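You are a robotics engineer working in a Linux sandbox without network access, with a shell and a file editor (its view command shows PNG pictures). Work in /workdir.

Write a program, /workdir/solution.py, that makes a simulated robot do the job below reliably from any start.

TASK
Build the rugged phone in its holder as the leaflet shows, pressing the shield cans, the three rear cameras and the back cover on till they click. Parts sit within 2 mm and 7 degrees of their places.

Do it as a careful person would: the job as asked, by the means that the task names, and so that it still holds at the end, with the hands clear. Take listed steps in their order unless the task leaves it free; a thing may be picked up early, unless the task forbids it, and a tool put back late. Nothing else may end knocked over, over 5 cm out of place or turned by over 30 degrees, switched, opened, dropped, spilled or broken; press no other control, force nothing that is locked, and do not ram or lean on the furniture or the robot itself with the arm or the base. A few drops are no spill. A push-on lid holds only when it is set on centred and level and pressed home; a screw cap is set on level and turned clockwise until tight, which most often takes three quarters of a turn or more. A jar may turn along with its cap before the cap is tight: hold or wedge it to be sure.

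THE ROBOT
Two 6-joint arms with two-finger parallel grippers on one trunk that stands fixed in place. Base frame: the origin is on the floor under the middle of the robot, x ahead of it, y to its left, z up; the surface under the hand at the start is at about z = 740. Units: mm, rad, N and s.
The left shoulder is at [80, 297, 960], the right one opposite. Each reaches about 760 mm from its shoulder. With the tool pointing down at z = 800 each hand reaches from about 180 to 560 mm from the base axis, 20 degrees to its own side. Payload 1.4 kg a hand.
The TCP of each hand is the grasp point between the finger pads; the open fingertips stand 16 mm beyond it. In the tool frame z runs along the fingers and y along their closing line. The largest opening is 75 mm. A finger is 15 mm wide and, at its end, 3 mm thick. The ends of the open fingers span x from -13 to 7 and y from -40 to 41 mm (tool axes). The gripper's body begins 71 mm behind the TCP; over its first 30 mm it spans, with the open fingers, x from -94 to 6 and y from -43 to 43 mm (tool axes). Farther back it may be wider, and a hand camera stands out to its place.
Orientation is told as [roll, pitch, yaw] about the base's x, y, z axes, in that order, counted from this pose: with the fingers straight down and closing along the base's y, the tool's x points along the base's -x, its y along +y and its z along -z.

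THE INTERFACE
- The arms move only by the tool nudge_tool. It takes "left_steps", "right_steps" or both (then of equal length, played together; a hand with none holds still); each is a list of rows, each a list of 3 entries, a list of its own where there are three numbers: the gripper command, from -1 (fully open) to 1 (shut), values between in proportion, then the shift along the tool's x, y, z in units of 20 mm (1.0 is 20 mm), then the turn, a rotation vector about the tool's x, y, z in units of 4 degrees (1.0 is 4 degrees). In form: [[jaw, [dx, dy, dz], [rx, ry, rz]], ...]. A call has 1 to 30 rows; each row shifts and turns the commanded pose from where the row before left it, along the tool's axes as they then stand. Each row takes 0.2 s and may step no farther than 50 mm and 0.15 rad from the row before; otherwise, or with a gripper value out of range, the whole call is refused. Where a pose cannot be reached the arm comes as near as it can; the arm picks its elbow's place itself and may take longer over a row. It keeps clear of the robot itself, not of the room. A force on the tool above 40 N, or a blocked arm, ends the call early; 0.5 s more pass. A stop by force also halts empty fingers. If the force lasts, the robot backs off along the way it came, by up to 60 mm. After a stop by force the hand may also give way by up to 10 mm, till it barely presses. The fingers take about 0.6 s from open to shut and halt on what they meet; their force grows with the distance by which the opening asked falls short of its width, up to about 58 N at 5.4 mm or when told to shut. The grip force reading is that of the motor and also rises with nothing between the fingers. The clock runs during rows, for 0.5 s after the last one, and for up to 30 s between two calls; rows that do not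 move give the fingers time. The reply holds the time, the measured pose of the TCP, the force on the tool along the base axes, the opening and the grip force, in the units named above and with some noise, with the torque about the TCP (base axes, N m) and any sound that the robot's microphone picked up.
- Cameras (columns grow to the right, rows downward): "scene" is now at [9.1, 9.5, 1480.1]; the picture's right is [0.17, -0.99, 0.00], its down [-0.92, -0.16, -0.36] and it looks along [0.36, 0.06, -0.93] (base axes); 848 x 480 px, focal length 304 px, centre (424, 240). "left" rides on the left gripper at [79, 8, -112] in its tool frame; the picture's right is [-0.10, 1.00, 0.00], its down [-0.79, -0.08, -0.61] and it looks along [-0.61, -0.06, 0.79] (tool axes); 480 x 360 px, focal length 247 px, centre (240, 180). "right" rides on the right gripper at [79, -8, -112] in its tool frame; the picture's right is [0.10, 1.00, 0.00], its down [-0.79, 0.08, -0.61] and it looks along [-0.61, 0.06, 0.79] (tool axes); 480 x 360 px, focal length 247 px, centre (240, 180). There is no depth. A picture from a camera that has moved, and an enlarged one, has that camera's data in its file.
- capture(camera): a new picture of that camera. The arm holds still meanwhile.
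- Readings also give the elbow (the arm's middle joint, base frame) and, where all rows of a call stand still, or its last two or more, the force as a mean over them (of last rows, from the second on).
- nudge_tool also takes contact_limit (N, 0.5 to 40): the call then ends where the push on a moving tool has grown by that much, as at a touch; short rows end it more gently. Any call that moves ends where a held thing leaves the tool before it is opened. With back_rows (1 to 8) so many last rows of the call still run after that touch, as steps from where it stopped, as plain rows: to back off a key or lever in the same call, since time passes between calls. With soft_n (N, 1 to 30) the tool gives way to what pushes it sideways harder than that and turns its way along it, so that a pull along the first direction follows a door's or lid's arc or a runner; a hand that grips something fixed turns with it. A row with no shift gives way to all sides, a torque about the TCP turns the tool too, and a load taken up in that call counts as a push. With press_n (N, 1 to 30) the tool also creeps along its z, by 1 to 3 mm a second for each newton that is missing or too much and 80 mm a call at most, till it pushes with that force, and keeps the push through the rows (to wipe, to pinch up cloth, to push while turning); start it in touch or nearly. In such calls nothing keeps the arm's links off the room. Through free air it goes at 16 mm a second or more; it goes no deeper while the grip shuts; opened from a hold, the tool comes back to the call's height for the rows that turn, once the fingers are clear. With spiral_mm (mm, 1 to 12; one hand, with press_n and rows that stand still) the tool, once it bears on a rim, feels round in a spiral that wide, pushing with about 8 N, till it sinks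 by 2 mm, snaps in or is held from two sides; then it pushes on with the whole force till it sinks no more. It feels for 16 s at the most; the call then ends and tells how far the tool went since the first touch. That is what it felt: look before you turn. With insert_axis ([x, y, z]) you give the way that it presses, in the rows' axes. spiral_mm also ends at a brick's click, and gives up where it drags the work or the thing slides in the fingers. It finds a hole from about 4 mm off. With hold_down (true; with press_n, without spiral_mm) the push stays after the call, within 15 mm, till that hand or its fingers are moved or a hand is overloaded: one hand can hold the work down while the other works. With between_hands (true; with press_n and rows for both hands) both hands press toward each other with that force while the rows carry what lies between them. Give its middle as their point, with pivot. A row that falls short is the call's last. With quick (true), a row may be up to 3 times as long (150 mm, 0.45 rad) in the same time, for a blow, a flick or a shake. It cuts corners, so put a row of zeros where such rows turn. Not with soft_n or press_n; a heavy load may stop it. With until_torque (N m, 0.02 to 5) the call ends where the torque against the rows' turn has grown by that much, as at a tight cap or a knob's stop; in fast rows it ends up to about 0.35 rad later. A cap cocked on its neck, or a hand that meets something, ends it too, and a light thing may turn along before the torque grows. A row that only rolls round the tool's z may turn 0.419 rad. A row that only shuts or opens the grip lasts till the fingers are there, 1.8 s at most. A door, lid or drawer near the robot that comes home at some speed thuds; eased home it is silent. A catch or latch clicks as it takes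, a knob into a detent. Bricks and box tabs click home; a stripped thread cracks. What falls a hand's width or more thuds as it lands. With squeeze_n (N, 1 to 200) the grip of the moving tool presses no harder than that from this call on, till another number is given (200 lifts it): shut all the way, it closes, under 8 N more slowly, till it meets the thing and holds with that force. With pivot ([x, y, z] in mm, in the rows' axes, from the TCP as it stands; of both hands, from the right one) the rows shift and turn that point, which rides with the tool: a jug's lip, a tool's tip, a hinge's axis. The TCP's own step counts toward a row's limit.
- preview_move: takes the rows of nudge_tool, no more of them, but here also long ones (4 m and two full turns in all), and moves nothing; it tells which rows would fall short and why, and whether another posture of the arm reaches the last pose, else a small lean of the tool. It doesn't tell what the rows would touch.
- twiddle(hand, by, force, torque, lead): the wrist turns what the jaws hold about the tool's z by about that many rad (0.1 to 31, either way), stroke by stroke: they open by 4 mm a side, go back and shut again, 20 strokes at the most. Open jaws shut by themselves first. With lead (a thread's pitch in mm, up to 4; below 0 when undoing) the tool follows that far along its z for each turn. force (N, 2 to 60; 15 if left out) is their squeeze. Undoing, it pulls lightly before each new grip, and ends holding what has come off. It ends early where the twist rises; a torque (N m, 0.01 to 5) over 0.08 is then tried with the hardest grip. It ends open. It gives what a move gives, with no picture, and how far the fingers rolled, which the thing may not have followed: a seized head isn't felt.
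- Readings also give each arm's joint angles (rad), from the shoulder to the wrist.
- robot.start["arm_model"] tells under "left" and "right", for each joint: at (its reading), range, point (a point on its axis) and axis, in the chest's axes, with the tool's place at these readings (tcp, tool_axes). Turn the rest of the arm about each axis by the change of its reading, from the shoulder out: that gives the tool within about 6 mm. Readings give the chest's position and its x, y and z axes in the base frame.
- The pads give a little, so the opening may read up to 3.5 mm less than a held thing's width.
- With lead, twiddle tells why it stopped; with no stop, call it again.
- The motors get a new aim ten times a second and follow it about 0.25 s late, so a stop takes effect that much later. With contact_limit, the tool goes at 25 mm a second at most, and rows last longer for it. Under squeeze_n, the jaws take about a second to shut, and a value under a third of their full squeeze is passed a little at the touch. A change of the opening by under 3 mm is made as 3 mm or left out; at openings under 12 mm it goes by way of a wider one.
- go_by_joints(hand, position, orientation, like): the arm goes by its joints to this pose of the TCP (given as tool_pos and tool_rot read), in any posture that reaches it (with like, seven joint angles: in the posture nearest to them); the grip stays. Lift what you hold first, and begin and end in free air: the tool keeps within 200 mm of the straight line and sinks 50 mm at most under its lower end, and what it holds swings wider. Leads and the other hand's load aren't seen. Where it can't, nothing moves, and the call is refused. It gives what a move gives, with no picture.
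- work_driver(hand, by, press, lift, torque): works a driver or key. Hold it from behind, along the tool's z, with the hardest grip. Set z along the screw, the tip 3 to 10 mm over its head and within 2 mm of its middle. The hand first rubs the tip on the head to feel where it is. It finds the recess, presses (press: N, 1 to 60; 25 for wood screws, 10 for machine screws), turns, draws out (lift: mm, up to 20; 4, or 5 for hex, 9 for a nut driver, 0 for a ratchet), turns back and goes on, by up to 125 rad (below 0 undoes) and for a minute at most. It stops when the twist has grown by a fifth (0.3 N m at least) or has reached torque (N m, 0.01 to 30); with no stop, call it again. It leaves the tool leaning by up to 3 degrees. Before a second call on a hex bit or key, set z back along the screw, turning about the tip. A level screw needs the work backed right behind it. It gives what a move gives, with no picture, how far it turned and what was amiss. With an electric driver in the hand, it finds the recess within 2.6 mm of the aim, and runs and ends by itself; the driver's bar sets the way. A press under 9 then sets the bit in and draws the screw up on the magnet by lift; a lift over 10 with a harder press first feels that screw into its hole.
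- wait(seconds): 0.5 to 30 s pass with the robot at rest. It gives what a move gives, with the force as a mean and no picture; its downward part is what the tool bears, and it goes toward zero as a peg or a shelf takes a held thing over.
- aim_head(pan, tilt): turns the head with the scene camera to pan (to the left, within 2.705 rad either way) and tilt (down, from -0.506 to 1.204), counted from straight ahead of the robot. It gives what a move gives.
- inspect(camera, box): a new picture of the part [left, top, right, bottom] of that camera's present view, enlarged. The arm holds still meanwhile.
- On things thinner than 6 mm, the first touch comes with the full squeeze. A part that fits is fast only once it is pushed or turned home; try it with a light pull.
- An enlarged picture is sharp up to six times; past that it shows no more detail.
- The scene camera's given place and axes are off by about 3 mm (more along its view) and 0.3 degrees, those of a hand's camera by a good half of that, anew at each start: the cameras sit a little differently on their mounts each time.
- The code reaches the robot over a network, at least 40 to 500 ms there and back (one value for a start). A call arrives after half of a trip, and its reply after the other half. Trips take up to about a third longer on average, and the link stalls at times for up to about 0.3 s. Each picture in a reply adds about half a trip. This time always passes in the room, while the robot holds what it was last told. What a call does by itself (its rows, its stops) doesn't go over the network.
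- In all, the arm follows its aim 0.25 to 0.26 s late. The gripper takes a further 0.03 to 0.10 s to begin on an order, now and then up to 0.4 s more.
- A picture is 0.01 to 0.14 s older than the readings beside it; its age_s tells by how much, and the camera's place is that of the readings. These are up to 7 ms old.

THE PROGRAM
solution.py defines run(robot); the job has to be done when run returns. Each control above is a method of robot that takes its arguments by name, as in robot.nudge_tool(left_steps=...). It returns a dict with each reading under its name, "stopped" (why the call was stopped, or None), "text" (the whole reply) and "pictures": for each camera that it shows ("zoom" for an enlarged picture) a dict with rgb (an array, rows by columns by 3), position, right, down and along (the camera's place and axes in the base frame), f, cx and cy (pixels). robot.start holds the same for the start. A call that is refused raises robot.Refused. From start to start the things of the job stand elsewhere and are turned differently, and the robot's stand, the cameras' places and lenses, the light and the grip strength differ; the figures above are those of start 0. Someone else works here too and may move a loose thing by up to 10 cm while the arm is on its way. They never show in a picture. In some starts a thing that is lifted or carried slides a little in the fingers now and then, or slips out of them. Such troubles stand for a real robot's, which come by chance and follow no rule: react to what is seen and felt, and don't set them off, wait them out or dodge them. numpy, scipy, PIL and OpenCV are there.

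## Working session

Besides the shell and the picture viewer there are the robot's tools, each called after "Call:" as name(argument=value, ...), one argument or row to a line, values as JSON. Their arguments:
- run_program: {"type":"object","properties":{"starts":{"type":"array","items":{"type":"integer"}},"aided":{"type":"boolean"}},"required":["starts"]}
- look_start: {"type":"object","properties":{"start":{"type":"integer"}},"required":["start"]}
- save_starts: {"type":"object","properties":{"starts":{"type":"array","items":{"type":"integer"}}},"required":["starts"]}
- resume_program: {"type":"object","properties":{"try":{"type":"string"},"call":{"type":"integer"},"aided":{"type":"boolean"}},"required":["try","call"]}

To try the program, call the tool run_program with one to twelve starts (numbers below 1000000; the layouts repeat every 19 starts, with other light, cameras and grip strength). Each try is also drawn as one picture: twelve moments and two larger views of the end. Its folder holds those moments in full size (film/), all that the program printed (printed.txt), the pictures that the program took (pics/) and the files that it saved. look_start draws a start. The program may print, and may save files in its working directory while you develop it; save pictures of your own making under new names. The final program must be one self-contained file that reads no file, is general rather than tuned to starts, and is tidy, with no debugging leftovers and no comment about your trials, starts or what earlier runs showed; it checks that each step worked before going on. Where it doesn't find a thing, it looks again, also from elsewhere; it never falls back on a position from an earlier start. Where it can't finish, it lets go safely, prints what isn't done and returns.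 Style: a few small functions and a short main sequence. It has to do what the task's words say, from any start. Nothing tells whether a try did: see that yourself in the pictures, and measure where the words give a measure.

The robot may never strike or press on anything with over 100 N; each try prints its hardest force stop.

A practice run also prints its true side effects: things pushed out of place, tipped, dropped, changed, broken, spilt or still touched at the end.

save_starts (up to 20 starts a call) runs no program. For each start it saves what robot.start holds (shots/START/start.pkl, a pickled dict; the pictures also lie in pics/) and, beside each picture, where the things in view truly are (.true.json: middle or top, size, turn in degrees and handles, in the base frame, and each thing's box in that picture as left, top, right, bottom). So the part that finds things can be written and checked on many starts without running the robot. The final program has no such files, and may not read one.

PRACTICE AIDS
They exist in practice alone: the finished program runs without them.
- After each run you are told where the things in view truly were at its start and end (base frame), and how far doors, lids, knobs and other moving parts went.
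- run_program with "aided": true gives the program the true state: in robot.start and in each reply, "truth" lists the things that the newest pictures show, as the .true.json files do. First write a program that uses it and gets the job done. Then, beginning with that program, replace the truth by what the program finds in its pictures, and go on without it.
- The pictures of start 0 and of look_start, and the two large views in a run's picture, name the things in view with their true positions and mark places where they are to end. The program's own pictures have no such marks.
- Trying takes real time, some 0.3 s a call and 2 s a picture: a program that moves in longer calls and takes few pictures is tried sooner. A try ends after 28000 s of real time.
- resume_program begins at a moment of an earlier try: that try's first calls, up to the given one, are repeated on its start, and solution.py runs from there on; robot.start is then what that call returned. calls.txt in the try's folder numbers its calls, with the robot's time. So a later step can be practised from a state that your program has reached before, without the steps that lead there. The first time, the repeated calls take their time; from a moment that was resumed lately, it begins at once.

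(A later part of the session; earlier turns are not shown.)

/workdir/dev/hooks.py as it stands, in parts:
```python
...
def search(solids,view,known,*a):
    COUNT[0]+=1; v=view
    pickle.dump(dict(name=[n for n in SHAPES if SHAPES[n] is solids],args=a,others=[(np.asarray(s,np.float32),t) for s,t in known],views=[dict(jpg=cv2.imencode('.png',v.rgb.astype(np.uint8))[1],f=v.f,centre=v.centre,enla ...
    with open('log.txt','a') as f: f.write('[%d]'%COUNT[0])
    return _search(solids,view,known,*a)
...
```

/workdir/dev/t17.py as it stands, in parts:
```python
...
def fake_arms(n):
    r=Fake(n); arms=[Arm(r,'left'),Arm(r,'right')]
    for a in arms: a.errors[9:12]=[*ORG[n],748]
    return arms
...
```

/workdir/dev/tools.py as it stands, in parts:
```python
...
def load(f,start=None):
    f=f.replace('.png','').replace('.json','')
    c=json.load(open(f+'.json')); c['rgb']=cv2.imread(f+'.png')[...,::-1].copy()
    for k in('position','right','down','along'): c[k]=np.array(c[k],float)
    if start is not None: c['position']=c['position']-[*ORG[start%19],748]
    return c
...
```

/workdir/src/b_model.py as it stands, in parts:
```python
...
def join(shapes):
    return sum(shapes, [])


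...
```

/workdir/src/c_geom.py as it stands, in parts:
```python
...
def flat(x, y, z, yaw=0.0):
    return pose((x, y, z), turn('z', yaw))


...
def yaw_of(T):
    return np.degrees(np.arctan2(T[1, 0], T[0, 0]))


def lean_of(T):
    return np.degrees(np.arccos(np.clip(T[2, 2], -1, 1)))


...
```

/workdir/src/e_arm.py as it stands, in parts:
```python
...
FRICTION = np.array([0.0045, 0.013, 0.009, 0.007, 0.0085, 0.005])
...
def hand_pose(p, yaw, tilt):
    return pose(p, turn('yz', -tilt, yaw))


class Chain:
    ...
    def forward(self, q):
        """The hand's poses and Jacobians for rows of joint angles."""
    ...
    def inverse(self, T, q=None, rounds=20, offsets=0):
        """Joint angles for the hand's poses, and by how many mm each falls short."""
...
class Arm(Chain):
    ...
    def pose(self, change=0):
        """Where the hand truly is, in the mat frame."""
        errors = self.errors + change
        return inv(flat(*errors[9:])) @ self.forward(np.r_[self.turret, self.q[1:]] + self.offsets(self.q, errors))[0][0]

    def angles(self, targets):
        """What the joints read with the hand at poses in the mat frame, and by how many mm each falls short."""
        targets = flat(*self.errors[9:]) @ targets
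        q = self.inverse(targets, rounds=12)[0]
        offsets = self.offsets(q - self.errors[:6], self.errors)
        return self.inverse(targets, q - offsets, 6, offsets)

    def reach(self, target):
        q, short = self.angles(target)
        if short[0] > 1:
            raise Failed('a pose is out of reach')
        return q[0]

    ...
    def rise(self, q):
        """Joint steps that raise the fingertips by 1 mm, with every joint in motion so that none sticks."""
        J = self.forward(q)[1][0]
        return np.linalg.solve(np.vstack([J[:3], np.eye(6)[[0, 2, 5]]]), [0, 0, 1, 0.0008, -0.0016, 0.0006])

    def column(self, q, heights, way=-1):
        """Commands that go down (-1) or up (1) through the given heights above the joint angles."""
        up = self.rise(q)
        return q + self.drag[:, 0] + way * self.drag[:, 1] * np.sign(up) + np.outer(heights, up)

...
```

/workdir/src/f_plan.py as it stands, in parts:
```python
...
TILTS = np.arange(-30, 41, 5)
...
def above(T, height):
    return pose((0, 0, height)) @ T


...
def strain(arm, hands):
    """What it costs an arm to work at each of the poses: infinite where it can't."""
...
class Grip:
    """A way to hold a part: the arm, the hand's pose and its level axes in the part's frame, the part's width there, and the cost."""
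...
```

```bash
cd /workdir && cat src/g_job.py
```

```text
# ---------------------------------------------------------------- finding

# How far a part may be from where it is expected, along and about its axes.
RESTING, LEFT, LOOSE = (3, 3, 0.05, 0.3, 0.3, 8), (1, 1, 0.2, 2, 2, 3), (6, 6, 6, 12, 12, 8)
STATIONS = [np.array([x, y, 0]) for x in (-150, 0) for y in (-260, -90, 90, 260)]


class Bench:
    """The arms, what lies where in the mat frame, and the grip on the part that is in a hand."""

    def __init__(self, robot):
        self.robot, self.arms = robot, [Arm(robot, side) for side in ('left', 'right')]
        self.grip = self.just_found = None
        self.where = {name: kit_place(name) for name in KIT}

    def things(self, *skip):
        return [(solids, np.eye(4)) for solids in (BOARD, HOLDER, FRAME)] + [(SHAPES[name], T) for name, T in self.where.items() if name not in skip]

    def goal(self, name):
        place, base = PARTS[name][:2]
        return (self.where[base] if base else np.eye(4)) @ pose(place)

    def in_place(self, name):
        off = inv(self.goal(name)) @ self.where[name]
        return np.hypot(*off[:2, 3]) < 1.8 and -2.5 < off[2, 3] < 1.9 + (name in CLICKS) and lean_of(off) < 6 and abs(yaw_of(off)) < 6

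    def take(self, arm):
        """Gets an arm ready to work over the mat, with the other one out of its way."""
        for other in self.arms:
            if other is not arm:
                other.park()
        if not arm.calibrated:
            calibrate(self, arm)


def kit_place(name):
    x, y, _, _, yaw = KIT[name]
    return flat(x, y, FOAM, yaw)


def find_mat(bench):
    """Finds the mat with the scene camera, or else with a hand's, and tells the arms where it is."""
    for camera, lean in (('scene', 0.1), ('scene', 0.5), ('left', 4), ('right', 4)):
        picture = bench.robot.capture(camera=camera)['pictures'][camera]
        view = View(picture, camera_pose(picture))
        guess = search(BOARD + HOLDER + FRAME, view, [], (480, 0, 748), 420, 0.3, 3)[1]
        mat, share = locate(BOARD + HOLDER + FRAME, guess, [view], [], (10, 10, 1, lean, lean, 2))
        say('mat', camera, mat[:3, 3], round(yaw_of(mat), 2), round(share, 2))
        for arm in bench.arms:
            arm.park()
        if share > 0.35:
            for arm in bench.arms:
                arm.errors[9:] = *mat[:3, 3], yaw_of(mat)
            return
    raise Failed('the mat is not in sight')


def calibrate(bench, arm):
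    """Takes an arm's first bearings from high up, then checks its camera's mount over bare mat."""
    point = np.array([-60, 130 if arm.side == 'left' else -130, 90])
    hand, arm.jaw = best_hand([arm], point, (0, 0, 0))[1], 75
    arm.go(hand)
    arm.look(bench.things())
    say('first look', arm.side, np.array(arm.share), arm.errors)
    hand = pose((0, 0, 36), hand[:3, :3])
    eye, tips = carry(hand, arm.mount[:3, 3]), carry(hand, FINGERTIPS)
    behind = np.vstack([eye + (tip - eye) * eye[2] / (eye[2] - tip[2]) + patch((40, 36), 8) for tip in tips])
    spots = [spot for spot in sorted(SPOTS, key=lambda spot: np.linalg.norm(spot - point)) if bare(bench.things(), spot + behind)]
    hands = [pose(spot) @ hand for spot in spots]
    for k in np.argsort(strain(arm, hands).round(), kind='stable')[:12:3]:
        arm.go(hands[k])
        arm.look(bench.things())
        if arm.calibrate():
            say('mount', arm.side, hands[k][:3, 3], step_of(inv(arm.camera) @ arm.mount)[:3], np.array(arm.share))
            arm.look(bench.things())
            return
    raise Failed('the fingertips are not clear in the pictures')


def look_at(bench, arm, name, T):
    """A wide and an enlarged view of a part that is expected at a pose."""
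    size = extent(name)
    return arm.look(bench.things(name), [(SHAPES[name], T)], (carry(T, (0, 0, size[2] / 2)), max(70, 1.4 * size.max())))


def go_over(bench, point, spot):
    """Takes an open hand to where a point lies at a spot of the hand's frame, and gives its arm."""
    arm, hand = best_hand(bench.arms, point, spot)
    bench.take(arm)
    arm.jaw = 75
    arm.go(hand)
    return arm


def survey(bench, name, point):
    """Looks down round a point from high up, and gives the pose of the best match for a part."""
    view = go_over(bench, point, (35, 0, -210)).look(bench.things(), close=(point, 380))[1]
    score, T = search(SHAPES[name], view, bench.things(), point, 160, 1.3, 6)
    say('  search', name, point, round(score, 3), T[:3, 3], round(yaw_of(T)))
    if score < 0.12:
        raise Lost('nothing here looks like the ' + name)
    ray = T[:3, 3] - view.T[:3, 3]
    return pose(ray / ray[2] * max(heights(bench.things(), T[None, :3, 3])[0], 0)) @ T


def examine(bench, name, guess, last):
    """Looks at a loose part from two sides and gives its pose: of those that look alike, the one nearest to its last."""
    solids, others = SHAPES[name], bench.things()
    views = join(look_at(bench, go_over(bench, guess[:3, 3], (-10, 40 * s, -55)), name, guess) for s in SIDES)
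    starts = [guess @ pose(rotation=turn('xyz', *lean, yaw)) for lean in ((0, 0), (20, 0), (-20, 0), (0, 9), (0, -9)) for yaw in (0, 180)]
    found = [locate(solids, guess, views[1::2], others, LEFT)] + [locate(solids, T, views[1::2], others, LOOSE, 15) for T in starts]
    T = max(found, key=lambda match: match[1] + evidence(solids, match[0], views[1::2], others))[0]
    found = [locate(solids, T @ flat(0, 0, 0, yaw), views, others, LOOSE) for yaw in range(0, 360, 90)]
    T, share = max(found, key=lambda match: match[1] - abs(yaw_of(inv(last) @ match[0])) / 3000)
    ground = heights(others, carry(T, patch(extent(name)[:2] - 2, 4)))
    say('   examined', name, np.array([t[1] for t in found]), T[:3, 3], round(yaw_of(T), 1), 'lean', round(lean_of(T), 1), 'evidence', round(evidence(solids, T, views[1::2], others), 2), 'ground', np.percentile(ground, (20, 100)))
    needed = 0.5 if np.linalg.norm((T - last)[:3, 3]) < 5 else 0.8
    if evidence(solids, T, views[1::2], others) < max(0.03, needed - share) or share < 0.2 or T[2, 3] < np.percentile(ground, 20) - 2.5:
        raise Lost('this is not the ' + name)
    if lean_of(T) < 3 + 40 / extent(name).max() and abs(T[2, 3] - ground.max()) < 1.5:
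        T, share = locate(solids, flat(*T[:2, 3], ground.max(), yaw_of(T)), views, others, RESTING)
        say('   level', round(share, 2), T[:3, 3], round(yaw_of(T), 1))
    return T


def find(bench, name, last, likely=False):
    """Searches for a part till it has been seen closely: at its last place if that is likely, round it, then all over the mat."""
    bench.where.pop(name, None)
    near = last[:3, 3] * (1, 1, 0)
    for point in [None] * likely + sorted([near, *STATIONS], key=lambda point: np.linalg.norm(point - near)):
        try:
            bench.where[name] = examine(bench, name, last if point is None else survey(bench, name, point), last)
            bench.just_found = name
            return
        except Failed as why:
            say('  not found:', why)
    raise Failed('the %s is not to be found' % name)


def see(bench, arm, name, spread):
    """Looks at a part where it was last known to be. Tells whether it is there, and notes just where."""
    solids, T, others = SHAPES[name], bench.where[name], bench.things(name)
    views = look_at(bench, arm, name, T)
    near, far = (locate(solids, T, views, others, spread, reach) for reach in (0, 5))
    found, share = far if far[1] > max(near[1] + 0.12, 0.45) else near
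    say('    see', np.array(arm.share), round(near[1], 2), brief(inv(T) @ near[0]), *(('|', round(far[1], 2), brief(inv(T) @ far[0])) if far[1] > near[1] + 0.05 else ()), *(('ev', round(evidence(solids, found, views[1:], others), 2)) if share < 0.45 else ()))
    there = share > 0.45 or evidence(solids, found, views[1:], others) > 0.4
    bench.where[name] = found if there else T
    return there


# ---------------------------------------------------------------- handling

def pick(bench, grip):
    """Takes a part into the hand."""
    arm, name = grip.arm, grip.name
    bench.take(arm)
    arm.jaw = min(grip.width + grip.gaps[0], 75)
    arm.go(above(bench.where[name] @ grip.hand, 14))
    sure, bench.just_found = bench.just_found == name, None
    for attempt in range(8):
        if not (see(bench, arm, name, RESTING) or attempt or sure):
            raise Lost('the %s is not where it was' % name)
        if arm.settle(bench.where[name] @ grip.hand, np.array([1.2, 2, 0.45]) * (1 + attempt / 9)):
            break
    else:
        raise Failed('the fingers do not get round the ' + name)
    bench.grip, grip.held = grip, inv(grip.hand)
    arm.grip(0, squeeze_n=30)
    # The fingers have centred the part between them, and squared it unless it is round.
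    off = step_of(inv(grip.axes) @ grip.hand @ inv(arm.pose()) @ bench.where[name] @ grip.axes)
    grip.held = inv(grip.hand) @ grip.axes @ step_pose(off * (1, 0, 1, 1, 1, name in ROUND)) @ inv(grip.axes)
    say('  gripped', round(arm.width, 2), 'of', grip.width, 'in hand', off[:3], np.degrees(off[3:]))
    if not -3.5 < arm.width - grip.width < 1:
        raise Lost('the fingers missed the ' + name)


def see_held(bench, grip):
    """Checks that the part is still in the hand, and gives its pose by a fresh look."""
    arm = grip.arm
    if arm.width < grip.width - 3.5:
        raise Lost('the %s has slipped out' % grip.name)
    look_at(bench, arm, grip.name, arm.pose() @ grip.held)
    return arm.pose() @ grip.held


def put(bench, grip, goal):
    """Carries the held part to a goal and lowers it there, anew till it has gone all the way down."""
    arm, name, target, refusals = grip.arm, grip.name, goal @ inv(grip.held), 0
    rim = max(heights(bench.things(name), carry(goal, patch(extent(name)[:2] + 4, 1.5))).max() - goal[2, 3], 0)
    seated = 2.3 if name in CLICKS else max(overlap(bench.things(name), target, grip.width, 0) + 1, 1.7)
    arm.go(above(target, rim + 8), CARRY + max(PARTS[name][3] - 3, 0))
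    see_held(bench, grip)
    for attempt in range(12):
        arm.settle(above(target, rim + 3.5), (1.3, 1.3, 1.5), 3)
        arm.bear(above(target, 0.5), 4)
        off = inv(goal) @ see_held(bench, grip)
        aside = np.abs(off[:2, 3]).max()
        say('  down', attempt, 'rim', round(rim, 1), round(seated, 1), np.array(arm.share), brief(off), 'F', arm.force, 'snapped' * arm.snapped, 'width', arm.width)
        if arm.snapped or goal[2, 3] <= FOAM or -2.5 < off[2, 3] < seated and aside < 1.4:
            return
        refusals += aside < 1
        if refusals == 3:
            break
    raise Failed('the %s does not seat' % name)


def release(bench):
    """Lets go of the held part and lifts the hand off it."""
    grip, bench.grip = bench.grip, None
    arm = grip.arm
    bench.where[grip.name] = arm.pose() @ grip.held
    arm.send(arm.bearing(arm.q, [1, 0]))
    arm.grip(min(max(grip.width, arm.width) + grip.gaps[1], 75))
    arm.lift(14)


def lay_aside(bench):
    """After a mishap: lets go of what a hand still holds, on a free place if it can, and else right under the hand."""
    grip = bench.grip
    arm, name, things = grip.arm, grip.name, bench.things(grip.name)
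    if arm.width > 2.5:
        T = arm.pose() @ grip.held
        with suppress(Failed):
            if abs(T[2, 3] - bench.where[name][2, 3]) > 3 or np.linalg.norm((T - bench.where[name])[:2, 3]) > 8:
                cost, _, place = (0, grip, kit_place(name)) if name in THIN else stopover(bench.arms, name, [grip], T[:3, 3], bench.goal(name), things)
                say('  laying aside', name, cost, place is not None and place[:3, 3])
                if cost < np.inf:
                    put(bench, grip, place)
        T = arm.pose() @ grip.held
        with suppress(Failed):
            arm.bear(above(arm.pose(), min(heights(things, carry(T, patch(extent(name)[:2] - 4, 2))).max() - T[2, 3], 0)), 2)
    with suppress(Failed):
        release(bench)


def move(bench, name, aside=False):
    """Takes a part to its goal, or one leg toward it. After a mishap it finds the part again instead."""
    try:
        grip, place = plan(bench.arms, name, bench.where[name], bench.goal(name), bench.things(name), aside)
        say(name, grip.arm.side, grip.yaw, grip.tilt, 'cost', round(grip.cost, 2), grip.gaps, '' if place[2, 3] > FOAM else ('via', place[:3, 3], yaw_of(place)), 'clock', grip.arm.reply['clock'])
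        pick(bench, grip)
        put(bench, grip, place)
        release(bench)
        # Let go, a part sinks to its seat; one that has yet to click stays a little above it.
        T, fitted = bench.where[name], place[2, 3] > FOAM
        bench.where[name] = flat(*T[:2, 3], place[2, 3] + 1.2 * (fitted and name in CLICKS and not grip.arm.snapped), yaw_of(T))
        if not see(bench, grip.arm, name, LEFT) or fitted and not bench.in_place(name):
            say('  left', brief(inv(place) @ bench.where[name]))
            raise Lost('the %s lies amiss' % name)
        say('  left', brief(inv(place) @ bench.where[name]))
    except Failed as why:
        say('FAILED', name, why, [(arm.side, arm.width) for arm in bench.arms], bench.grip is not None)
        if bench.grip:
            lay_aside(bench)
        find(bench, name, bench.where[name], likely=True)


def press(bench, name):
    """Presses on a part with the shut fingers, harder each time, till it clicks."""
    arm, hand = best_hand(bench.arms, carry(bench.where[name], (0, 0, extent(name)[2])), (-5, 0, 0), TILTS[TILTS > 0])
    bench.take(arm)
    arm.jaw = 0
    arm.go(above(hand, 10))
    forces = [15, 22, 29, 36]
    for _ in range(8):
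        look_at(bench, arm, name, bench.where[name])
        arm.settle(above(hand, 4), (1.5, 1.5, 1.5), 3)
        arm.bear(hand, 3)
        say('  on', arm.miss(hand))
        if np.hypot(*arm.miss(hand)[:2]) < 2:
            arm.push(forces.pop(0))
        arm.lift(10)
        if arm.snapped or not forces:
            break


# ---------------------------------------------------------------- the job

def uncover(bench, name):
    """Lays aside on the mat whatever leans on a part."""
    for other in 3 * list(bench.where):
        T = bench.where[other]
        if other != name and lean_of(T) > 3 and (heights([(SHAPES[name], bench.where[name])], carry(T, patch(extent(other)[:2] + 4, 3))) > 0).any():
            say('clearing', other)
            move(bench, other, aside=True)


def fit_part(bench, name):
    """Puts one part in its place in the phone, and clicks it in if it is of that kind."""
    uncover(bench, name)
    for arm in bench.arms:
        arm.snapped = False
    for _ in range(10):
        move(bench, name)
        if bench.in_place(name) and name not in CLICKS:
            return
        if bench.in_place(name) and not any(arm.snapped for arm in bench.arms):
            with suppress(Failed):
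                press(bench, name)
        if name in CLICKS and any(arm.snapped for arm in bench.arms):
            bench.where[name] = bench.goal(name)
            return
        say('AGAIN', name, brief(inv(bench.goal(name)) @ bench.where[name]))
    raise Failed('the %s does not go in' % name)


def run(robot):
    bench, todo = Bench(robot), list(PARTS)
    try:
        find_mat(bench)
        bracket = bench.where.pop('camera bracket')
        find(bench, 'back cover', pose(2 * MAT_MIDDLE))
        find(bench, 'camera bracket', bracket)
        while todo:
            fit_part(bench, todo[0])
            say('DONE', todo[0], round(time.time() - T0))
            todo.pop(0)
    except (Failed, robot.Refused) as why:
        print('Stopped because %s. Not fitted: %s.' % (why, ', '.join(todo)))
        say('GAVE UP', why)
        if bench.grip:
            lay_aside(bench)
    for arm in bench.arms:
        with suppress(Failed):
            arm.park()
```

```bash
cd /workdir && cat dev/mk.sh dev/pre.py dev/hooks.py dev/none.py dev/lib.py; ls dev; cat dev/ev.sh dev/sec.sh dev/lg.sh; cat dev/e24.py; cat dev/t30.py
```

```text
#!/bin/bash
cd /workdir; cat src/[a-x]_*.py dev/pre.py dev/hooks.py dev/$1.py > solution.py
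import pickle
ORG={0:(410,86),1:(560,-64),2:(510,-14),3:(410,-14),4:(460,86),5:(460,86),6:(510,-14),7:(460,86),8:(460,36),9:(510,86),10:(410,86),11:(460,-14),12:(560,136),13:(410,86),14:(510,36),15:(510,-14),16:(460,36),17:(510,136),18:(510,86)}
np.set_printoptions(precision=2,suppress=True,linewidth=200)
def say(*a):
    with open('log.txt','a') as f: print(*a,file=f)
def kit_things(skip=()):
    return [(BOARD,np.eye(4)),(HOLDER,np.eye(4)),(FRAME,np.eye(4))]+[(SHAPES[n],flat(k[0],k[1],FOAM,k[4])) for n,k in KIT.items() if n in SHAPES and n not in skip and n!='camera bracket']
def true_origin(robot):
    t={x['name']:x for x in robot.start['truth']}
    k=[n for n in ('earpiece','main board','loudspeaker','charging coil','sim reader','large camera','port guard') if n in t][0]
    O=np.array(t[k]['centre'])-[*KIT[k][:2],0]; O[2]=748
    return O
import time
T0=time.time()
def draw(view,edges,s=2,reach=3):
    im=cv2.resize(view.rgb.astype(np.uint8)[...,::-1],None,fx=s,fy=s,interpolation=cv2.INTER_CUBIC)
    m=cv2.resize(view.free,im.shape[1::-1],interpolation=cv2.INTER_NEAREST)==0
    im[m]=im[m]//2+np.array([60,0,60],np.uint8)
    for e in edges:
        if not len(e.points): continue
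        f,st=peaks(e.responses(reach),np.zeros(len(e.points)),1.0)
        for p,ok in zip(view.pixels(e.points),(st>.35)&(abs(f)<1.2)):
            cv2.circle(im,tuple(np.rint(((p+.5)*s-.5)*16).astype(int)),16,(0,255,0) if ok else (0,0,255),-1,cv2.LINE_AA,4)
    return im
_locate=locate; COUNT=[0]
def locate(solids,guess,views,others,spread,reach=0,axes=np.eye(4)):
    T,share=_locate(solids,guess,views,others,spread,reach,axes)
    if reach: return T,share
    COUNT[0]+=1
    name=[n for n in SHAPES if SHAPES[n] is solids]
    pickle.dump(dict(name=name,guess=guess,T=T,share=share,spread=spread,reach=reach,axes=axes,others=[(np.asarray(s,np.float32),t) for s,t in others],views=[dict(jpg=cv2.imencode('.png',v.rgb.astype(np.uint8))[1],f=v.f,centre=v.centre,enlarged=v.enlarged,free=cv2.imencode('.png',v.free)[1],T=v.T) for v in views]),open('loc%03d.pkl'%COUNT[0],'wb'))
    with open('log.txt','a') as f: f.write('[%d]'%COUNT[0])
    return T,share
def brief(T):
    s=step_of(T); return '%s %s'%(s[:3],np.degrees(s[3:]).round(1))
_search=search
def search(solids,view,known,*a):
    COUNT[0]+=1; v=view
    pickle.dump(dict(name=[n for n in SHAPES if SHAPES[n] is solids],args=a,others=[(np.asarray(s,np.float32),t) for s,t in known],views=[dict(jpg=cv2.imencode('.png',v.rgb.astype(np.uint8))[1],f=v.f,centre=v.centre,enlarged=True,free=cv2.imencode('.png',v.free)[1],T=v.T)]),open('loc%03d.pkl'%COUNT[0],'wb'))
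    with open('log.txt','a') as f: f.write('[%d]'%COUNT[0])
    return _search(solids,view,known,*a)
def resumed(robot,start,upto,extra={}):
    """A bench at a later moment: the parts before upto lie in the phone."""
    first=pickle.load(open('/workdir/shots/%d/start.pkl'%(start%19),'rb'))
    now=dict(robot.start); now['arm_model']=first['arm_model']; pics={}
    for side in ('left','right'):
        pics[side]=robot.capture(camera=side)['pictures'][side]
    now['pictures']=pics
    now.update({k:v for k,v in robot.wait(seconds=0.5).items() if k!='pictures'}); robot.start=now
    bench=Bench(robot)
    for arm in bench.arms: arm.errors[9:12]=*ORG[start%19],748; arm.jaw=arm.width
    bench.where.pop('camera bracket')
    for name in list(PARTS)[:list(PARTS).index(upto) if upto else None]: bench.where[name]=bench.goal(name)
    bench.where.update(extra)
    return bench
_run=run
def run(robot):
    cap=robot.capture
    def capture(**k):
        r=cap(**k)
        if 'truth' in r:
            with open('truth.pkl','ab') as f: pickle.dump((COUNT[0],r['clock'] if 'clock' in r else None,r['truth']),f)
        return r
    try: robot.capture=capture
    except Exception as e: say('no hook',e)
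    _run(robot)
def pack(v): return dict(jpg=cv2.imencode('.png',v.rgb.astype(np.uint8))[1],f=v.f,centre=v.centre,enlarged=v.enlarged,free=cv2.imencode('.png',v.free)[1],T=v.T)
def dump_looks():
    _look=Arm.look
    def look(self,things,others=(),close=None):
        before=self.pose(); views=_look(self,things,others,close); COUNT[0]+=1
        pickle.dump(dict(name=['look'],before=before@self.mount,T=self.pose(),share=self.share[-1],mount=self.mount,things=[(np.asarray(s,np.float32),t) for s,t in things],others=[(np.asarray(s,np.float32),t) for s,t in others],views=[pack(v) for v in views]),open('loc%03d.pkl'%COUNT[0],'wb'))
        say('   look',COUNT[0],self.pose()[:3,3],'change',(self.pose()-before)[:3,3])
        return views
    Arm.look=look
import glob,json,pickle,os,sys,time
for f in sorted(glob.glob('/workdir/src/[a-x]_*.py')): exec(compile(open(f).read(),f,'exec'))
np.set_printoptions(precision=2,suppress=True,linewidth=160)
ORG={0:(410,86),1:(560,-64),2:(510,-14),3:(410,-14),4:(460,86),5:(460,86),6:(510,-14),7:(460,86),8:(460,36),9:(510,86),10:(410,86),11:(460,-14),12:(560,136),13:(410,86),14:(510,36),15:(510,-14),16:(460,36),17:(510,136),18:(510,86)}
def loadpic(f):
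    f=f.replace('.png','').replace('.json','')
    c=json.load(open(f+'.json')); c['rgb']=cv2.imread(f+'.png')[...,::-1].copy(); return c
def loadview(f,start):
    c=loadpic(f); v=View(c,pose(-np.array([*ORG[start%19],748.]))@camera_pose(c)); v.name=f; return v
def kit_things(skip=()):
    return [(BOARD,np.eye(4)),(HOLDER,np.eye(4)),(FRAME,np.eye(4))]+[(SHAPES[n],flat(k[0],k[1],FOAM,k[4])) for n,k in KIT.items() if n in SHAPES and n not in skip and n!='camera bracket']
def draw(view,edges,s=2,reach=3):
    im=cv2.resize(view.rgb.astype(np.uint8)[...,::-1],None,fx=s,fy=s,interpolation=cv2.INTER_CUBIC)
    m=cv2.resize(view.free,im.shape[1::-1],interpolation=cv2.INTER_NEAREST)==0
    im[m]=im[m]//2+np.array([60,0,60],np.uint8)
    for e in edges:
        if not len(e.points): continue
        f,st=peaks(e.responses(reach),np.zeros(len(e.points)),1.0)
        for p,ok in zip(view.pixels(e.points),(st>.35)&(abs(f)<1.2)):
            cv2.circle(im,tuple(np.rint(((p+.5)*s-.5)*16).astype(int)),16,(0,255,0) if ok else (0,0,255),-1,cv2.LINE_AA,4)
    return im
def sheet(ims,cols,out):
    h=max(i.shape[0] for i in ims); w=max(i.shape[1] for i in ims)
    M=np.zeros((-(-len(ims)//cols)*h,cols*w,3),np.uint8)
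    for k,i in enumerate(ims): M[k//cols*h:k//cols*h+i.shape[0],k%cols*w:k%cols*w+i.shape[1]]=i
    cv2.imwrite(out,M)
def rectify(v,T,x0,x1,y0,y1,s=8,grid=5,gain=1.):
    # picture right = +x, up = +y in the frame T
    xs=np.arange(x0,x1,1/s)+.5/s; ys=np.arange(y1,y0,-1/s)-.5/s
    P=np.stack(np.broadcast_arrays(xs[None,:],ys[:,None],0.),-1)
    im=np.clip(v.sample(v.pixels(carry(T,P)))*gain,0,255).astype(np.uint8)[...,::-1].copy()
    for x in range(int(np.ceil(x0/grid))*grid,int(x1)+1,grid):
        for y in range(int(np.ceil(y0/grid))*grid,int(y1)+1,grid):
            cv2.circle(im,(int((x-x0)*s),int((y1-y)*s)),1,(0,255,0) if x%10 or y%10 else (0,0,255),-1)
        if x%10==0: cv2.putText(im,str(x),(int((x-x0)*s)-8,12),0,0.4,(0,255,255),1)
    for y in range(int(np.ceil(y0/10))*10,int(y1)+1,10): cv2.putText(im,str(y),(0,int((y1-y)*s)+4),0,0.4,(0,255,255),1)
    return im
def say(*a):
    if VERBOSE: print(*a)
VERBOSE=True
def brief(T):
    s=step_of(T); return '%s %s'%(s[:3],np.degrees(s[3:]).round(1))
P.json
ba.py
base.py
brt.pkl
e1.py
e10.py
e11.py
e12.py
e13.py
e14.py
e15.py
e16.py
e17.py
e18.py
e19.py
e2.py
e20.py
e21.py
e22.py
e23.py
e24.py
e3.py
e4.py
e5.py
e6.py
e7.py
e8.py
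e9.py
ev.sh
g_old.py
groups.pkl
hooks.py
kin.py
lg.sh
lib.py
log10.pkl
log3.pkl
mk.sh
model_t.py
mont.py
none.py
pre.py
reach.py
s2.py
sec.sh
show.py
t1.py
t10.py
t11.py
t12.py
t13.py
t14.py
t15.py
t16.py
t17.py
t18.py
t19.py
t2.py
t20.py
t21.py
t22.py
t23.py
t24.py
t25.py
t26.py
t27.py
t28.py
t29.py
t3.py
t30.py
t31.py
t32.py
t4.py
t5.py
t6.py
t7.py
t8.py
t9.py
tips.pkl
tl.py
tools.py
tr.py
#!/bin/bash
# only the notable events of runs
for r in "$@"; do echo "== $r"; sed 's/np.float64//g; s/\(\[[0-9]*\]\)*\(\[[0-9]*\]\)/\2/' /workdir/runs/$r/log.txt | grep -E "FAILED|GAVE|NO BEAR|not found|STOP|down [2-9]|clearing|laying|press.* (29|36) |Trace" | cut -c1-${W:-130} | uniq -c | sed 's/^ *1 //' | head -${N:-25}; done
#!/bin/bash
# sec.sh RUN 'from regex' 'to regex' [exclude] [width]: a section of a log
sed 's/np.float64//g; s/\(\[[0-9]*\]\)*\(\[[0-9]*\]\)/\2/' /workdir/runs/$1/log.txt | awk "/$2/{p=1} p{print} p&&/$3/{exit}" | grep -v -E "${4:-^$}" | cut -c1-${5:-150}
#!/bin/bash
# short log of a run
sed 's/np.float64//g; s/\(\[[0-9]*\]\)*\(\[[0-9]*\]\)/\2/' /workdir/runs/$1/log.txt | grep -v -E "${2:-first look|tips|^  pick|held share|DONE}" | cut -c1-${3:-150}
def run(robot):
    arms=[Arm(robot,s) for s in ('left','right')]
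    for a in arms: a.errors[9:12]=0,0,748; a.park()
    arm=arms[0]; rec=[]
    arm.go(hand_pose((400,290,60),0,0))
    for y in (150,290,400):
      for yaw in (-110,-90,-70,-45,-20,0,20,45,70,90,110):
        for tilt in (-30,-20,-10,0,15,30):
          for side in (0,15) if abs(yaw)>=70 else (0,):
            R=turn('y',side)@turn('yz',-tilt,yaw)
            aims=[arm.aim]+[pose((x,y,750),R) for x in np.arange(320,179,-5.)]
            t=robot.preview_move(left_steps=[arm.row(a,b) for a,b in zip(aims,aims[1:])])['text']
            rec.append((y,yaw,tilt,side,t))
    pickle.dump(rec,open('rec.pkl','wb'))
# planner with joint errors
exec(open('/workdir/dev/t17.py').read().split("if __name__")[0])
names=sys.argv[2].split(',') if len(sys.argv)>2 else list(PARTS)
for n in map(int,sys.argv[1].split(',')):
  res={k:[] for k in names}
  for seed in range(8):
    arms=fake_arms(n); rng=np.random.default_rng(seed)
    for a in arms: a.errors[:6]=rng.normal(0,0.03,6)*(seed>0)
    where={k:flat(x,y,FOAM,yaw) for k,(x,y,_,_,yaw) in KIT.items()}
    where['camera bracket']=pickle.load(open('/workdir/dev/brt.pkl','rb')).get(n,flat(*BR[n][:2],0,BR[n][2]+90)); where['back cover']=flat(-150,0,0,[0,120,150,170,188,205,225,250][seed])
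    for name in PARTS:
        place,base=PARTS[name][:2]; goal=(where[base] if base else np.eye(4))@pose(place)
        things=[(BOARD,np.eye(4)),(HOLDER,np.eye(4)),(FRAME,np.eye(4))]+[(SHAPES[k],T) for k,T in where.items() if k!=name]
        txt=''
        for leg in range(3*(name in names)):
            try: g,to=plan(arms,name,where[name],goal,things)
            except Failed as e: txt+='FAIL'; break
            txt+='%s%d/%d%s:%.0f'%(g.arm.side[0],g.yaw,g.tilt,'s%d'%np.hypot(*g.axes[:2,3]) if g.axes[:2,3].any() else '',g.cost); where[name]=to
            if to is goal: break
            txt+='>'
        where[name]=goal
        if name in names: res[name].append(txt)
  for k,v in res.items(): print(n,'%-18s'%k,' '.join(v),flush=True)
```

```bash
cd /workdir && python3 - <<'E'
import pickle,re
r=pickle.load(open('runs/045_start0/rec.pkl','rb'))
print(type(r),len(r))
print(r[0])
E
ls runs | tail -20; nproc
```

```text
<class 'list'> 306
(150, -110, -30, 0, "left hand would fall short: row 15, 16, 17, 18, 19, 20, 21, 22, 23, 24, 25, 26, 27, 28, 29 (row 15: the arm would meet the robot's body; short by 6.0 mm and 0.0 rad; no clear posture reaches the last pose from here)")
036_start31
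036_start38
037_start38
038_start31
038_start38
039_start20
039_start22
039_start31
039_start38
040_start20
041_start20
042_start20
043_start20
043_start22
043_start23
043_start28
043_start31
043_start38
044_start28
045_start0
2
```

```bash
cd /workdir && python3 - <<'E'
import pickle,re
r=pickle.load(open('runs/045_start0/rec.pkl','rb'))
from collections import defaultdict
tab=defaultdict(dict)
for y,yaw,tilt,side,t in r:
    m=re.search(r'short: row (\d+)',t)
    if not m: s='  ok '
    else:
        k=int(m.group(1)); why=re.search(r'\(row \d+: ([^;]*)',t).group(1)
        s='%3d%s'%(320-5*(k-1),' B' if 'body' in why else ' J' if 'joint' in why else ' ?')
    tab[(y,side,yaw)][tilt]=s
print('tilt',(-30,-20,-10,0,15,30))
for k in sorted(tab): print('%4d side%2d yaw%5d'%k,' | '.join(tab[k][t] for t in (-30,-20,-10,0,15,30)))
print(set(re.search(r'\(row \d+: ([^;]*)',t).group(1) for *_,t in r if 'short' in t))
E
cat dev/t17.py
```

```text
tilt (-30, -20, -10, 0, 15, 30)
 150 side 0 yaw -110 250 B | 255 B | 255 B | 250 B | 240 B | 235 B
 150 side 0 yaw  -90 220 B | 220 B | 220 B | 220 B | 220 B | 220 B
 150 side 0 yaw  -70 205 B | 210 B | 215 B | 220 B | 225 B | 230 B
 150 side 0 yaw  -45 180 B | 185 B | 195 B | 205 B | 250 B | 270 B
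 150 side 0 yaw  -20   ok  |   ok  |   ok  | 185 B | 280 B | 305 B
 150 side 0 yaw    0   ok  |   ok  |   ok  |   ok  | 290 B | 315 B
 150 side 0 yaw   20   ok  |   ok  |   ok  | 185 B | 285 B | 310 B
 150 side 0 yaw   45 180 B | 185 B | 195 B | 200 B | 260 B | 285 B
 150 side 0 yaw   70 205 B | 210 B | 215 B | 215 B | 225 B | 270 J
 150 side 0 yaw   90 220 B | 220 B | 220 B | 245 J | 320 J | 320 J
 150 side 0 yaw  110 320 J | 320 J | 320 J | 320 J | 320 J | 320 J
 150 side15 yaw -110 250 B | 240 B | 235 B | 230 B | 215 B | 195 B
 150 side15 yaw  -90 210 B | 210 B | 205 B | 200 B | 200 B | 200 B
 150 side15 yaw  -70 185 B | 190 B | 195 B | 200 B | 205 B | 210 B
 150 side15 yaw   70 185 B | 190 B | 195 B | 200 B | 205 B | 210 B
 150 side15 yaw   90 210 B | 210 B | 205 B | 200 B | 275 J | 320 J
 150 side15 yaw  110 315 J | 320 J | 320 J | 320 J | 320 J | 320 J
 290 side 0 yaw -110 250 B | 255 B | 255 B | 250 B | 240 B | 320 J
 290 side 0 yaw  -90 220 B | 220 B | 220 B | 220 B | 220 B | 220 B
 290 side 0 yaw  -70 205 B | 210 B | 215 B | 220 B | 225 B | 230 B
 290 side 0 yaw  -45 180 B | 185 B | 195 B | 205 B | 250 B | 270 B
 290 side 0 yaw  -20   ok  |   ok  |   ok  | 190 B | 285 B | 305 B
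 290 side 0 yaw    0   ok  |   ok  |   ok  | 195 B | 290 B | 315 B
 290 side 0 yaw   20   ok  |   ok  |   ok  | 195 B | 285 B | 310 B
 290 side 0 yaw   45 180 B | 185 B | 195 B | 200 B | 260 B | 285 B
 290 side 0 yaw   70 205 B | 210 B | 215 B | 215 B | 225 B | 230 B
 290 side 0 yaw   90 220 B | 220 B | 220 B | 220 B | 220 B | 220 B
 290 side 0 yaw  110 250 B | 255 B | 255 B | 250 B | 240 B | 320 J
 290 side15 yaw -110 250 B | 240 B | 235 B | 230 B | 215 B | 315 J
 290 side15 yaw  -90 210 B | 210 B | 205 B | 200 B | 200 B | 205 B
 290 side15 yaw  -70 185 B | 190 B | 195 B | 200 B | 205 B | 210 B
 290 side15 yaw   70 185 B | 190 B | 195 B | 200 B | 205 B | 210 B
 290 side15 yaw   90 210 B | 210 B | 205 B | 200 B | 200 B | 200 B
 290 side15 yaw  110 250 B | 240 B | 235 B | 230 B | 215 B | 320 J
 400 side 0 yaw -110 250 B | 255 B | 260 J | 320 J | 320 J | 320 J
 400 side 0 yaw  -90 220 B | 220 B | 220 B | 220 B | 250 J | 320 J
 400 side 0 yaw  -70 205 B | 210 B | 215 B | 220 B | 225 B | 230 B
 400 side 0 yaw  -45 180 B | 185 B | 195 B | 205 B | 220 B | 230 B
 400 side 0 yaw  -20   ok  |   ok  |   ok  | 185 B | 260 B | 250 B
 400 side 0 yaw    0   ok  |   ok  |   ok  |   ok  | 290 B | 315 B
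 400 side 0 yaw   20   ok  |   ok  |   ok  | 180 B | 285 B | 310 B
 400 side 0 yaw   45   ok  |   ok  | 185 B | 195 B | 260 B | 285 B
 400 side 0 yaw   70 190 B | 205 B | 215 B | 215 B | 225 B | 230 B
 400 side 0 yaw   90 220 B | 220 B | 220 B | 220 B | 220 B | 220 B
 400 side 0 yaw  110 235 B | 235 B | 235 B | 235 B | 235 B | 235 B
 400 side15 yaw -110 250 B | 240 B | 235 B | 320 J | 320 J | 320 J
 400 side15 yaw  -90 210 B | 210 B | 205 B | 200 B | 200 B | 295 J
 400 side15 yaw  -70 185 B | 190 B | 195 B | 200 B | 205 B | 210 B
 400 side15 yaw   70 185 B | 190 B | 195 B | 200 B | 205 B | 210 B
 400 side15 yaw   90 200 B | 200 B | 200 B | 200 B | 200 B | 200 B
 400 side15 yaw  110 220 B | 220 B | 215 B | 215 B | 210 B | 200 B
{"the arm would meet the robot's body", 'joint 6 at its end (1 is at the shoulder)'}
exec(open('/workdir/dev/lib.py').read())
BR={0:(-194,197,-20),1:(-154,355,93),2:(-156,341,157),3:(-171,247,78),4:(-81,145,175),5:(-22,338,-64),6:(-215,200,-35),7:(-178,342,118),8:(-161,260,-106),9:(-172,184,122),10:(-201,140,-126),11:(-170,285,-139),12:(-19,315,120),13:(-190,258,178),14:(-46,177,73),15:(-161,295,136),16:(-176,339,47),17:(-179,203,135),18:(-182,219,-129)}
class Fake:
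    Refused=KeyError
    def __init__(s,n): s.start=pickle.load(open('/workdir/shots/%d/start.pkl'%n,'rb'))
    def go_by_joints(s,**k): return s.start
    def preview_move(s,**k): return {'text':''}
def fake_arms(n):
    r=Fake(n); arms=[Arm(r,'left'),Arm(r,'right')]
    for a in arms: a.errors[9:12]=[*ORG[n],748]
    return arms
if __name__=='__main__':
  for n in map(int,sys.argv[1:]):
    arms=fake_arms(n); where={k:flat(x,y,FOAM,yaw) for k,(x,y,_,_,yaw) in KIT.items()}
    where['camera bracket']=pickle.load(open('/workdir/dev/brt.pkl','rb')).get(n,flat(*BR[n][:2],0,BR[n][2]+90)); where['back cover']=flat(-150,0,0,37*n)
    out=[]; t=time.time()
    for name in PARTS:
        place,base=PARTS[name][:2]; goal=(where[base] if base else np.eye(4))@pose(place)
        things=[(BOARD,np.eye(4)),(HOLDER,np.eye(4)),(FRAME,np.eye(4))]+[(SHAPES[k],T) for k,T in where.items() if k!=name]
        txt=name[:9]+':'
        for leg in range(3):
            try: g,to=plan(arms,name,where[name],goal,things)
            except Failed as e: txt+='FAIL'; where[name]=goal; break
            txt+='%s%d/%d c%.1f g%g,%g'%(g.arm.side[0],g.yaw,g.tilt,g.cost,*g.gaps); where[name]=to
            if to is goal: break
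            txt+=' VIA(%d,%d,%d) '%(*to[:2,3],yaw_of(to))
        out.append(txt)
    print(n,round(time.time()-t),' | '.join(out))
```

```bash
cd /workdir && cat > dev/t33.py <<'E'
exec(open('/workdir/dev/t17.py').read().split("if __name__")[0])
# play-model of the descent in bear
def follow(q,cmds):
    out=[]; prev=q.copy()
    for c in cmds:
        for s in np.linspace(0,1,6)[1:]:
            cc=prev+(c-prev)*s; q=np.clip(q,cc-FRICTION,cc+FRICTION); out.append(q)
        prev=c
    return np.array(out)
for n,yaw,tilt in ((0,0,0),(2,0,10),(2,90,10),(1,0,25),(9,270,10),(12,0,20)):
    arm=fake_arms(n)[0 if n!=1 else 1]
    T=hand_pose((0,-10,18),yaw,tilt)
    try: q=arm.reach(T)
    except Failed: print(n,'oor'); continue
    up=arm.rise(q); J=arm.forward(q)[1][0]
    print(n,yaw,tilt,'up',up*1000,'rot deg/10mm',np.degrees(J[3:]@up)*10)
    for h in (7,13.5):
        qh=arm.reach(above(T,h))
        cm=arm.column(q,h*np.array([0.85,0.6,0.35,0.15,0.05,0]))
        P=arm.forward(follow(qh,cm))[0][:,:3,3]-arm.forward(q)[0][0,:3,3]
        print('   h',h,' '.join('%.0f:(%.1f,%.1f)'%(z,*P[np.argmin(abs(P[:,2]-z)),:2]) for z in (h-1,h-3.5,h-5.5,2.5,0)))
E
python3 dev/t33.py
cat > dev/t34.py <<'E'
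exec(open('/workdir/dev/t17.py').read().split("if __name__")[0])
rng=np.random.default_rng(0)
for n in (1,3,12,0):
  bad=0;tot=0
  for seed in range(30):
    arms=fake_arms(n)
    for a in arms: a.errors[:9]=rng.normal(0,1,9)*np.r_[[0.04]*6,[0.015]*3]
    for a in arms:
        H=np.array([hand_pose((rng.uniform(-150,50),rng.uniform(-320,320),10),rng.choice([0,90,270]),rng.choice(TILTS)) for _ in range(100)])
        ok=strain(a,H)<np.inf
        for dz in (14,40):
            q,s=a.angles(pose((0,0,dz))@H[ok]); tot+=len(s); b=s>1; bad+=b.sum()
            for k in np.flatnonzero(b)[:1]:
                if rng.random()<.1: print(n,a.side,dz,H[ok][k][:3,3],round(yaw_of(H[ok][k])),round(lean_of(H[ok][k])),s[k],q[k],np.minimum(q[k]-a.range[0],a.range[1]-q[k]).min())
  print(n,bad,tot)
print(a.range)
E
python3 dev/t34.py
grep -n -B6 -A3 "out of reach" runs/043_start22/log.txt | sed 's/np.float64//g' | cut -c1-170 | head -60
```

```text
0 0 0 up [ 0.8  -1.53 -1.6   3.39  1.95  0.6 ] rot deg/10mm [ 1.05 -0.42 -0.11]
   h 7 6:(-0.5,0.3) 4:(-0.0,0.0) 2:(0.0,-0.0) 2:(0.0,-0.0) 0:(0.0,0.0)
   h 13.5 12:(0.0,0.5) 10:(0.4,0.8) 8:(0.4,0.8) 2:(0.4,0.7) 0:(-0.0,0.0)
2 oor
2 oor
1 0 25 up [ 0.8  -1.26 -1.6   3.08  2.54  0.6 ] rot deg/10mm [-1.12 -0.47 -0.42]
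   h 7 6:(-0.3,-0.1) 4:(-0.0,-0.0) 2:(-0.0,-0.0) 2:(-0.0,-0.0) 0:(0.0,0.0)
   h 13.5 12:(0.4,-1.4) 10:(0.7,-2.0) 8:(0.7,-2.0) 2:(0.4,-1.0) 0:(0.0,0.0)
9 270 10 up [ 0.8  -1.2  -1.6   2.74  2.23  0.6 ] rot deg/10mm [ 1.11 -0.56 -0.02]
   h 7 6:(0.1,-0.0) 4:(0.0,-0.0) 2:(0.0,-0.0) 2:(0.0,-0.0) 0:(0.0,-0.0)
   h 13.5 12:(0.8,0.6) 10:(0.7,1.3) 8:(0.8,1.3) 2:(0.5,0.8) 0:(0.0,0.0)
12 0 20 up [ 0.8  -1.3  -1.6   3.07  2.46  0.6 ] rot deg/10mm [ 1.17 -0.36  0.32]
   h 7 6:(-0.1,0.0) 4:(-0.0,0.0) 2:(-0.0,0.0) 2:(-0.0,0.0) 0:(0.0,0.0)
   h 13.5 12:(0.6,1.2) 10:(0.4,1.9) 8:(0.5,1.9) 2:(0.3,1.0) 0:(0.0,0.0)
1 right 40 [  3.79 -54.83  10.  ] 90 15 1.9281608838587854 [ 0.36  1.29  0.42  1.34  1.33 -1.24] 0.0
1 18 3350
3 6 5346
12 left 40 [-19.26  11.85  10.  ] -90 5 2.768701568984624 [ 0.44  1.35  0.42  1.52  1.58 -1.15] 0.0
12 left 40 [ 29.22 115.68  10.  ] -90 25 1.8475721425647005 [ 0.06  1.29  0.42  1.39  1.14 -1.57] 0.0
12 15 3648
0 5 5550
[[-2.56 -1.52  0.42 -1.52  0.05 -2.04]
 [ 3.    2.04  3.03  1.52  3.09  2.04]]
276-[64]    see [0.77 0.65] 0.81 [-0.07  0.09  0.04] [ 0.1 -1.5  0. ]
277-  left [ 0.14 -0.29  0.04] [ 0.1 -1.5  0. ]
278-DONE vibration motor 1069
279-sim reader right 0 5 cost 0.2 [(22.0), (12.0)]  clock 984.2
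280-[65]    see [0.82 0.82] 0.86 [ 0.12 -0.15 -0.01] [-0.   0.1  0.1]
281-    settle 0 [ 1.88  2.11 12.66]
282:FAILED sim reader a pose is out of reach [('left', 46.9), ('right', 36.7)] False
283-[66][67][68][69][70]   examined sim reader [0.82 0.26 0.82 0.26] [ -21.72 -255.08    7.88] 88.8 lean 4.0 evidence 0.51 ground [0.   7.85]
284-[71]   level 0.85 [ -21.89 -254.95    7.84] 90.0
285-AGAIN sim reader [ -48.14 -198.45   -7.56] [ 0.1  0.1 90. ]
--
325-    settle 0 [ 0.07 -1.87 -1.16]
326-    settle 1 [-0.25  1.69 -1.2 ]
327-    settle 2 [ 0.24 -0.28 -0.71]
328-    settle 3 [-0.11 -0.38 -0.53]
329-[86]    see [0.71 0.55] 0.66 [ 0.5  -0.05 -0.  ] [-0.1 -0.   0.1]
330-    settle 0 [ 0.25  0.29 -1.37]
331:FAILED port guard a pose is out of reach [('left', 46.9), ('right', 72.1)] False
332-[87][88][89][90][91]   examined port guard [0.68 0.03 0.55 0.05] [-127.   -315.03    7.96] 0.1 lean 1.5 evidence 0.52 ground [0.   7.85]
333-[92]   level 0.72 [-126.99 -315.06    7.93] 0.1
334-AGAIN port guard [-126.99 -240.96  -10.92] [-0.1 -0.1  0.1]
```

```bash
cd /workdir && grep -h "first look" runs/043_start22/log.txt | cut -c1-200; cat > dev/t35.py <<'E'
exec(open('/workdir/dev/t17.py').read().split("if __name__")[0])
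rng=np.random.default_rng(0)
a=fake_arms(3)[1]; bad=0
for seed in range(1500):
    a.errors[:9]=rng.normal(0,1,9)*np.r_[[0.04]*6,[0.015]*3]
    g=Grip(a,'sim reader',0,5,0); T=flat(-22+rng.normal()*.3,-255,7.85,90+rng.normal()*.3)@g.hand
    q,s=a.angles(T)
    if s[0]>1:
        bad+=1
        if bad<4: print(q,s,a.inverse(flat(*a.errors[9:])@T,rounds=12),a.errors)
print(bad,q)
E
python3 dev/t35.py
```

```text
first look right [0.8] [  0.02   0.    -0.     0.01   0.03  -0.01  -0.     0.     0.   409.35 -10.26 748.78   0.04]
first look left [0.65] [ -0.03   0.02   0.     0.02  -0.     0.    -0.    -0.     0.   404.69  -8.51 748.12   0.07]
[[-2.56  2.04  3.03 -0.93  1.37  1.93]] [237.44] (array([[-2.44,  1.55,  3.02, -0.49,  1.23,  1.81]]), array([263.4])) [  0.    -0.09  -0.01  -0.05  -0.03  -0.02  -0.     0.01   0.02 410.   -14.   748.     0.  ]
[[-2.56  2.04  3.03 -1.08  1.33  1.9 ]] [232.93] (array([[-2.44,  1.56,  3.02, -0.5 ,  1.23,  1.81]]), array([263.43])) [  0.02   0.01   0.01  -0.03  -0.01   0.03   0.02  -0.02   0.02 410.   -14.   748.     0.  ]
[[-2.56  2.04  3.03 -1.17  1.36  1.94]] [232.29] (array([[-2.44,  1.56,  3.02, -0.49,  1.23,  1.81]]), array([263.46])) [  0.04   0.     0.08   0.01  -0.03  -0.02  -0.02  -0.02   0.01 410.   -14.   748.     0.  ]
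636 [[-2.56  2.04  3.03 -1.16  1.36  1.95]]
```

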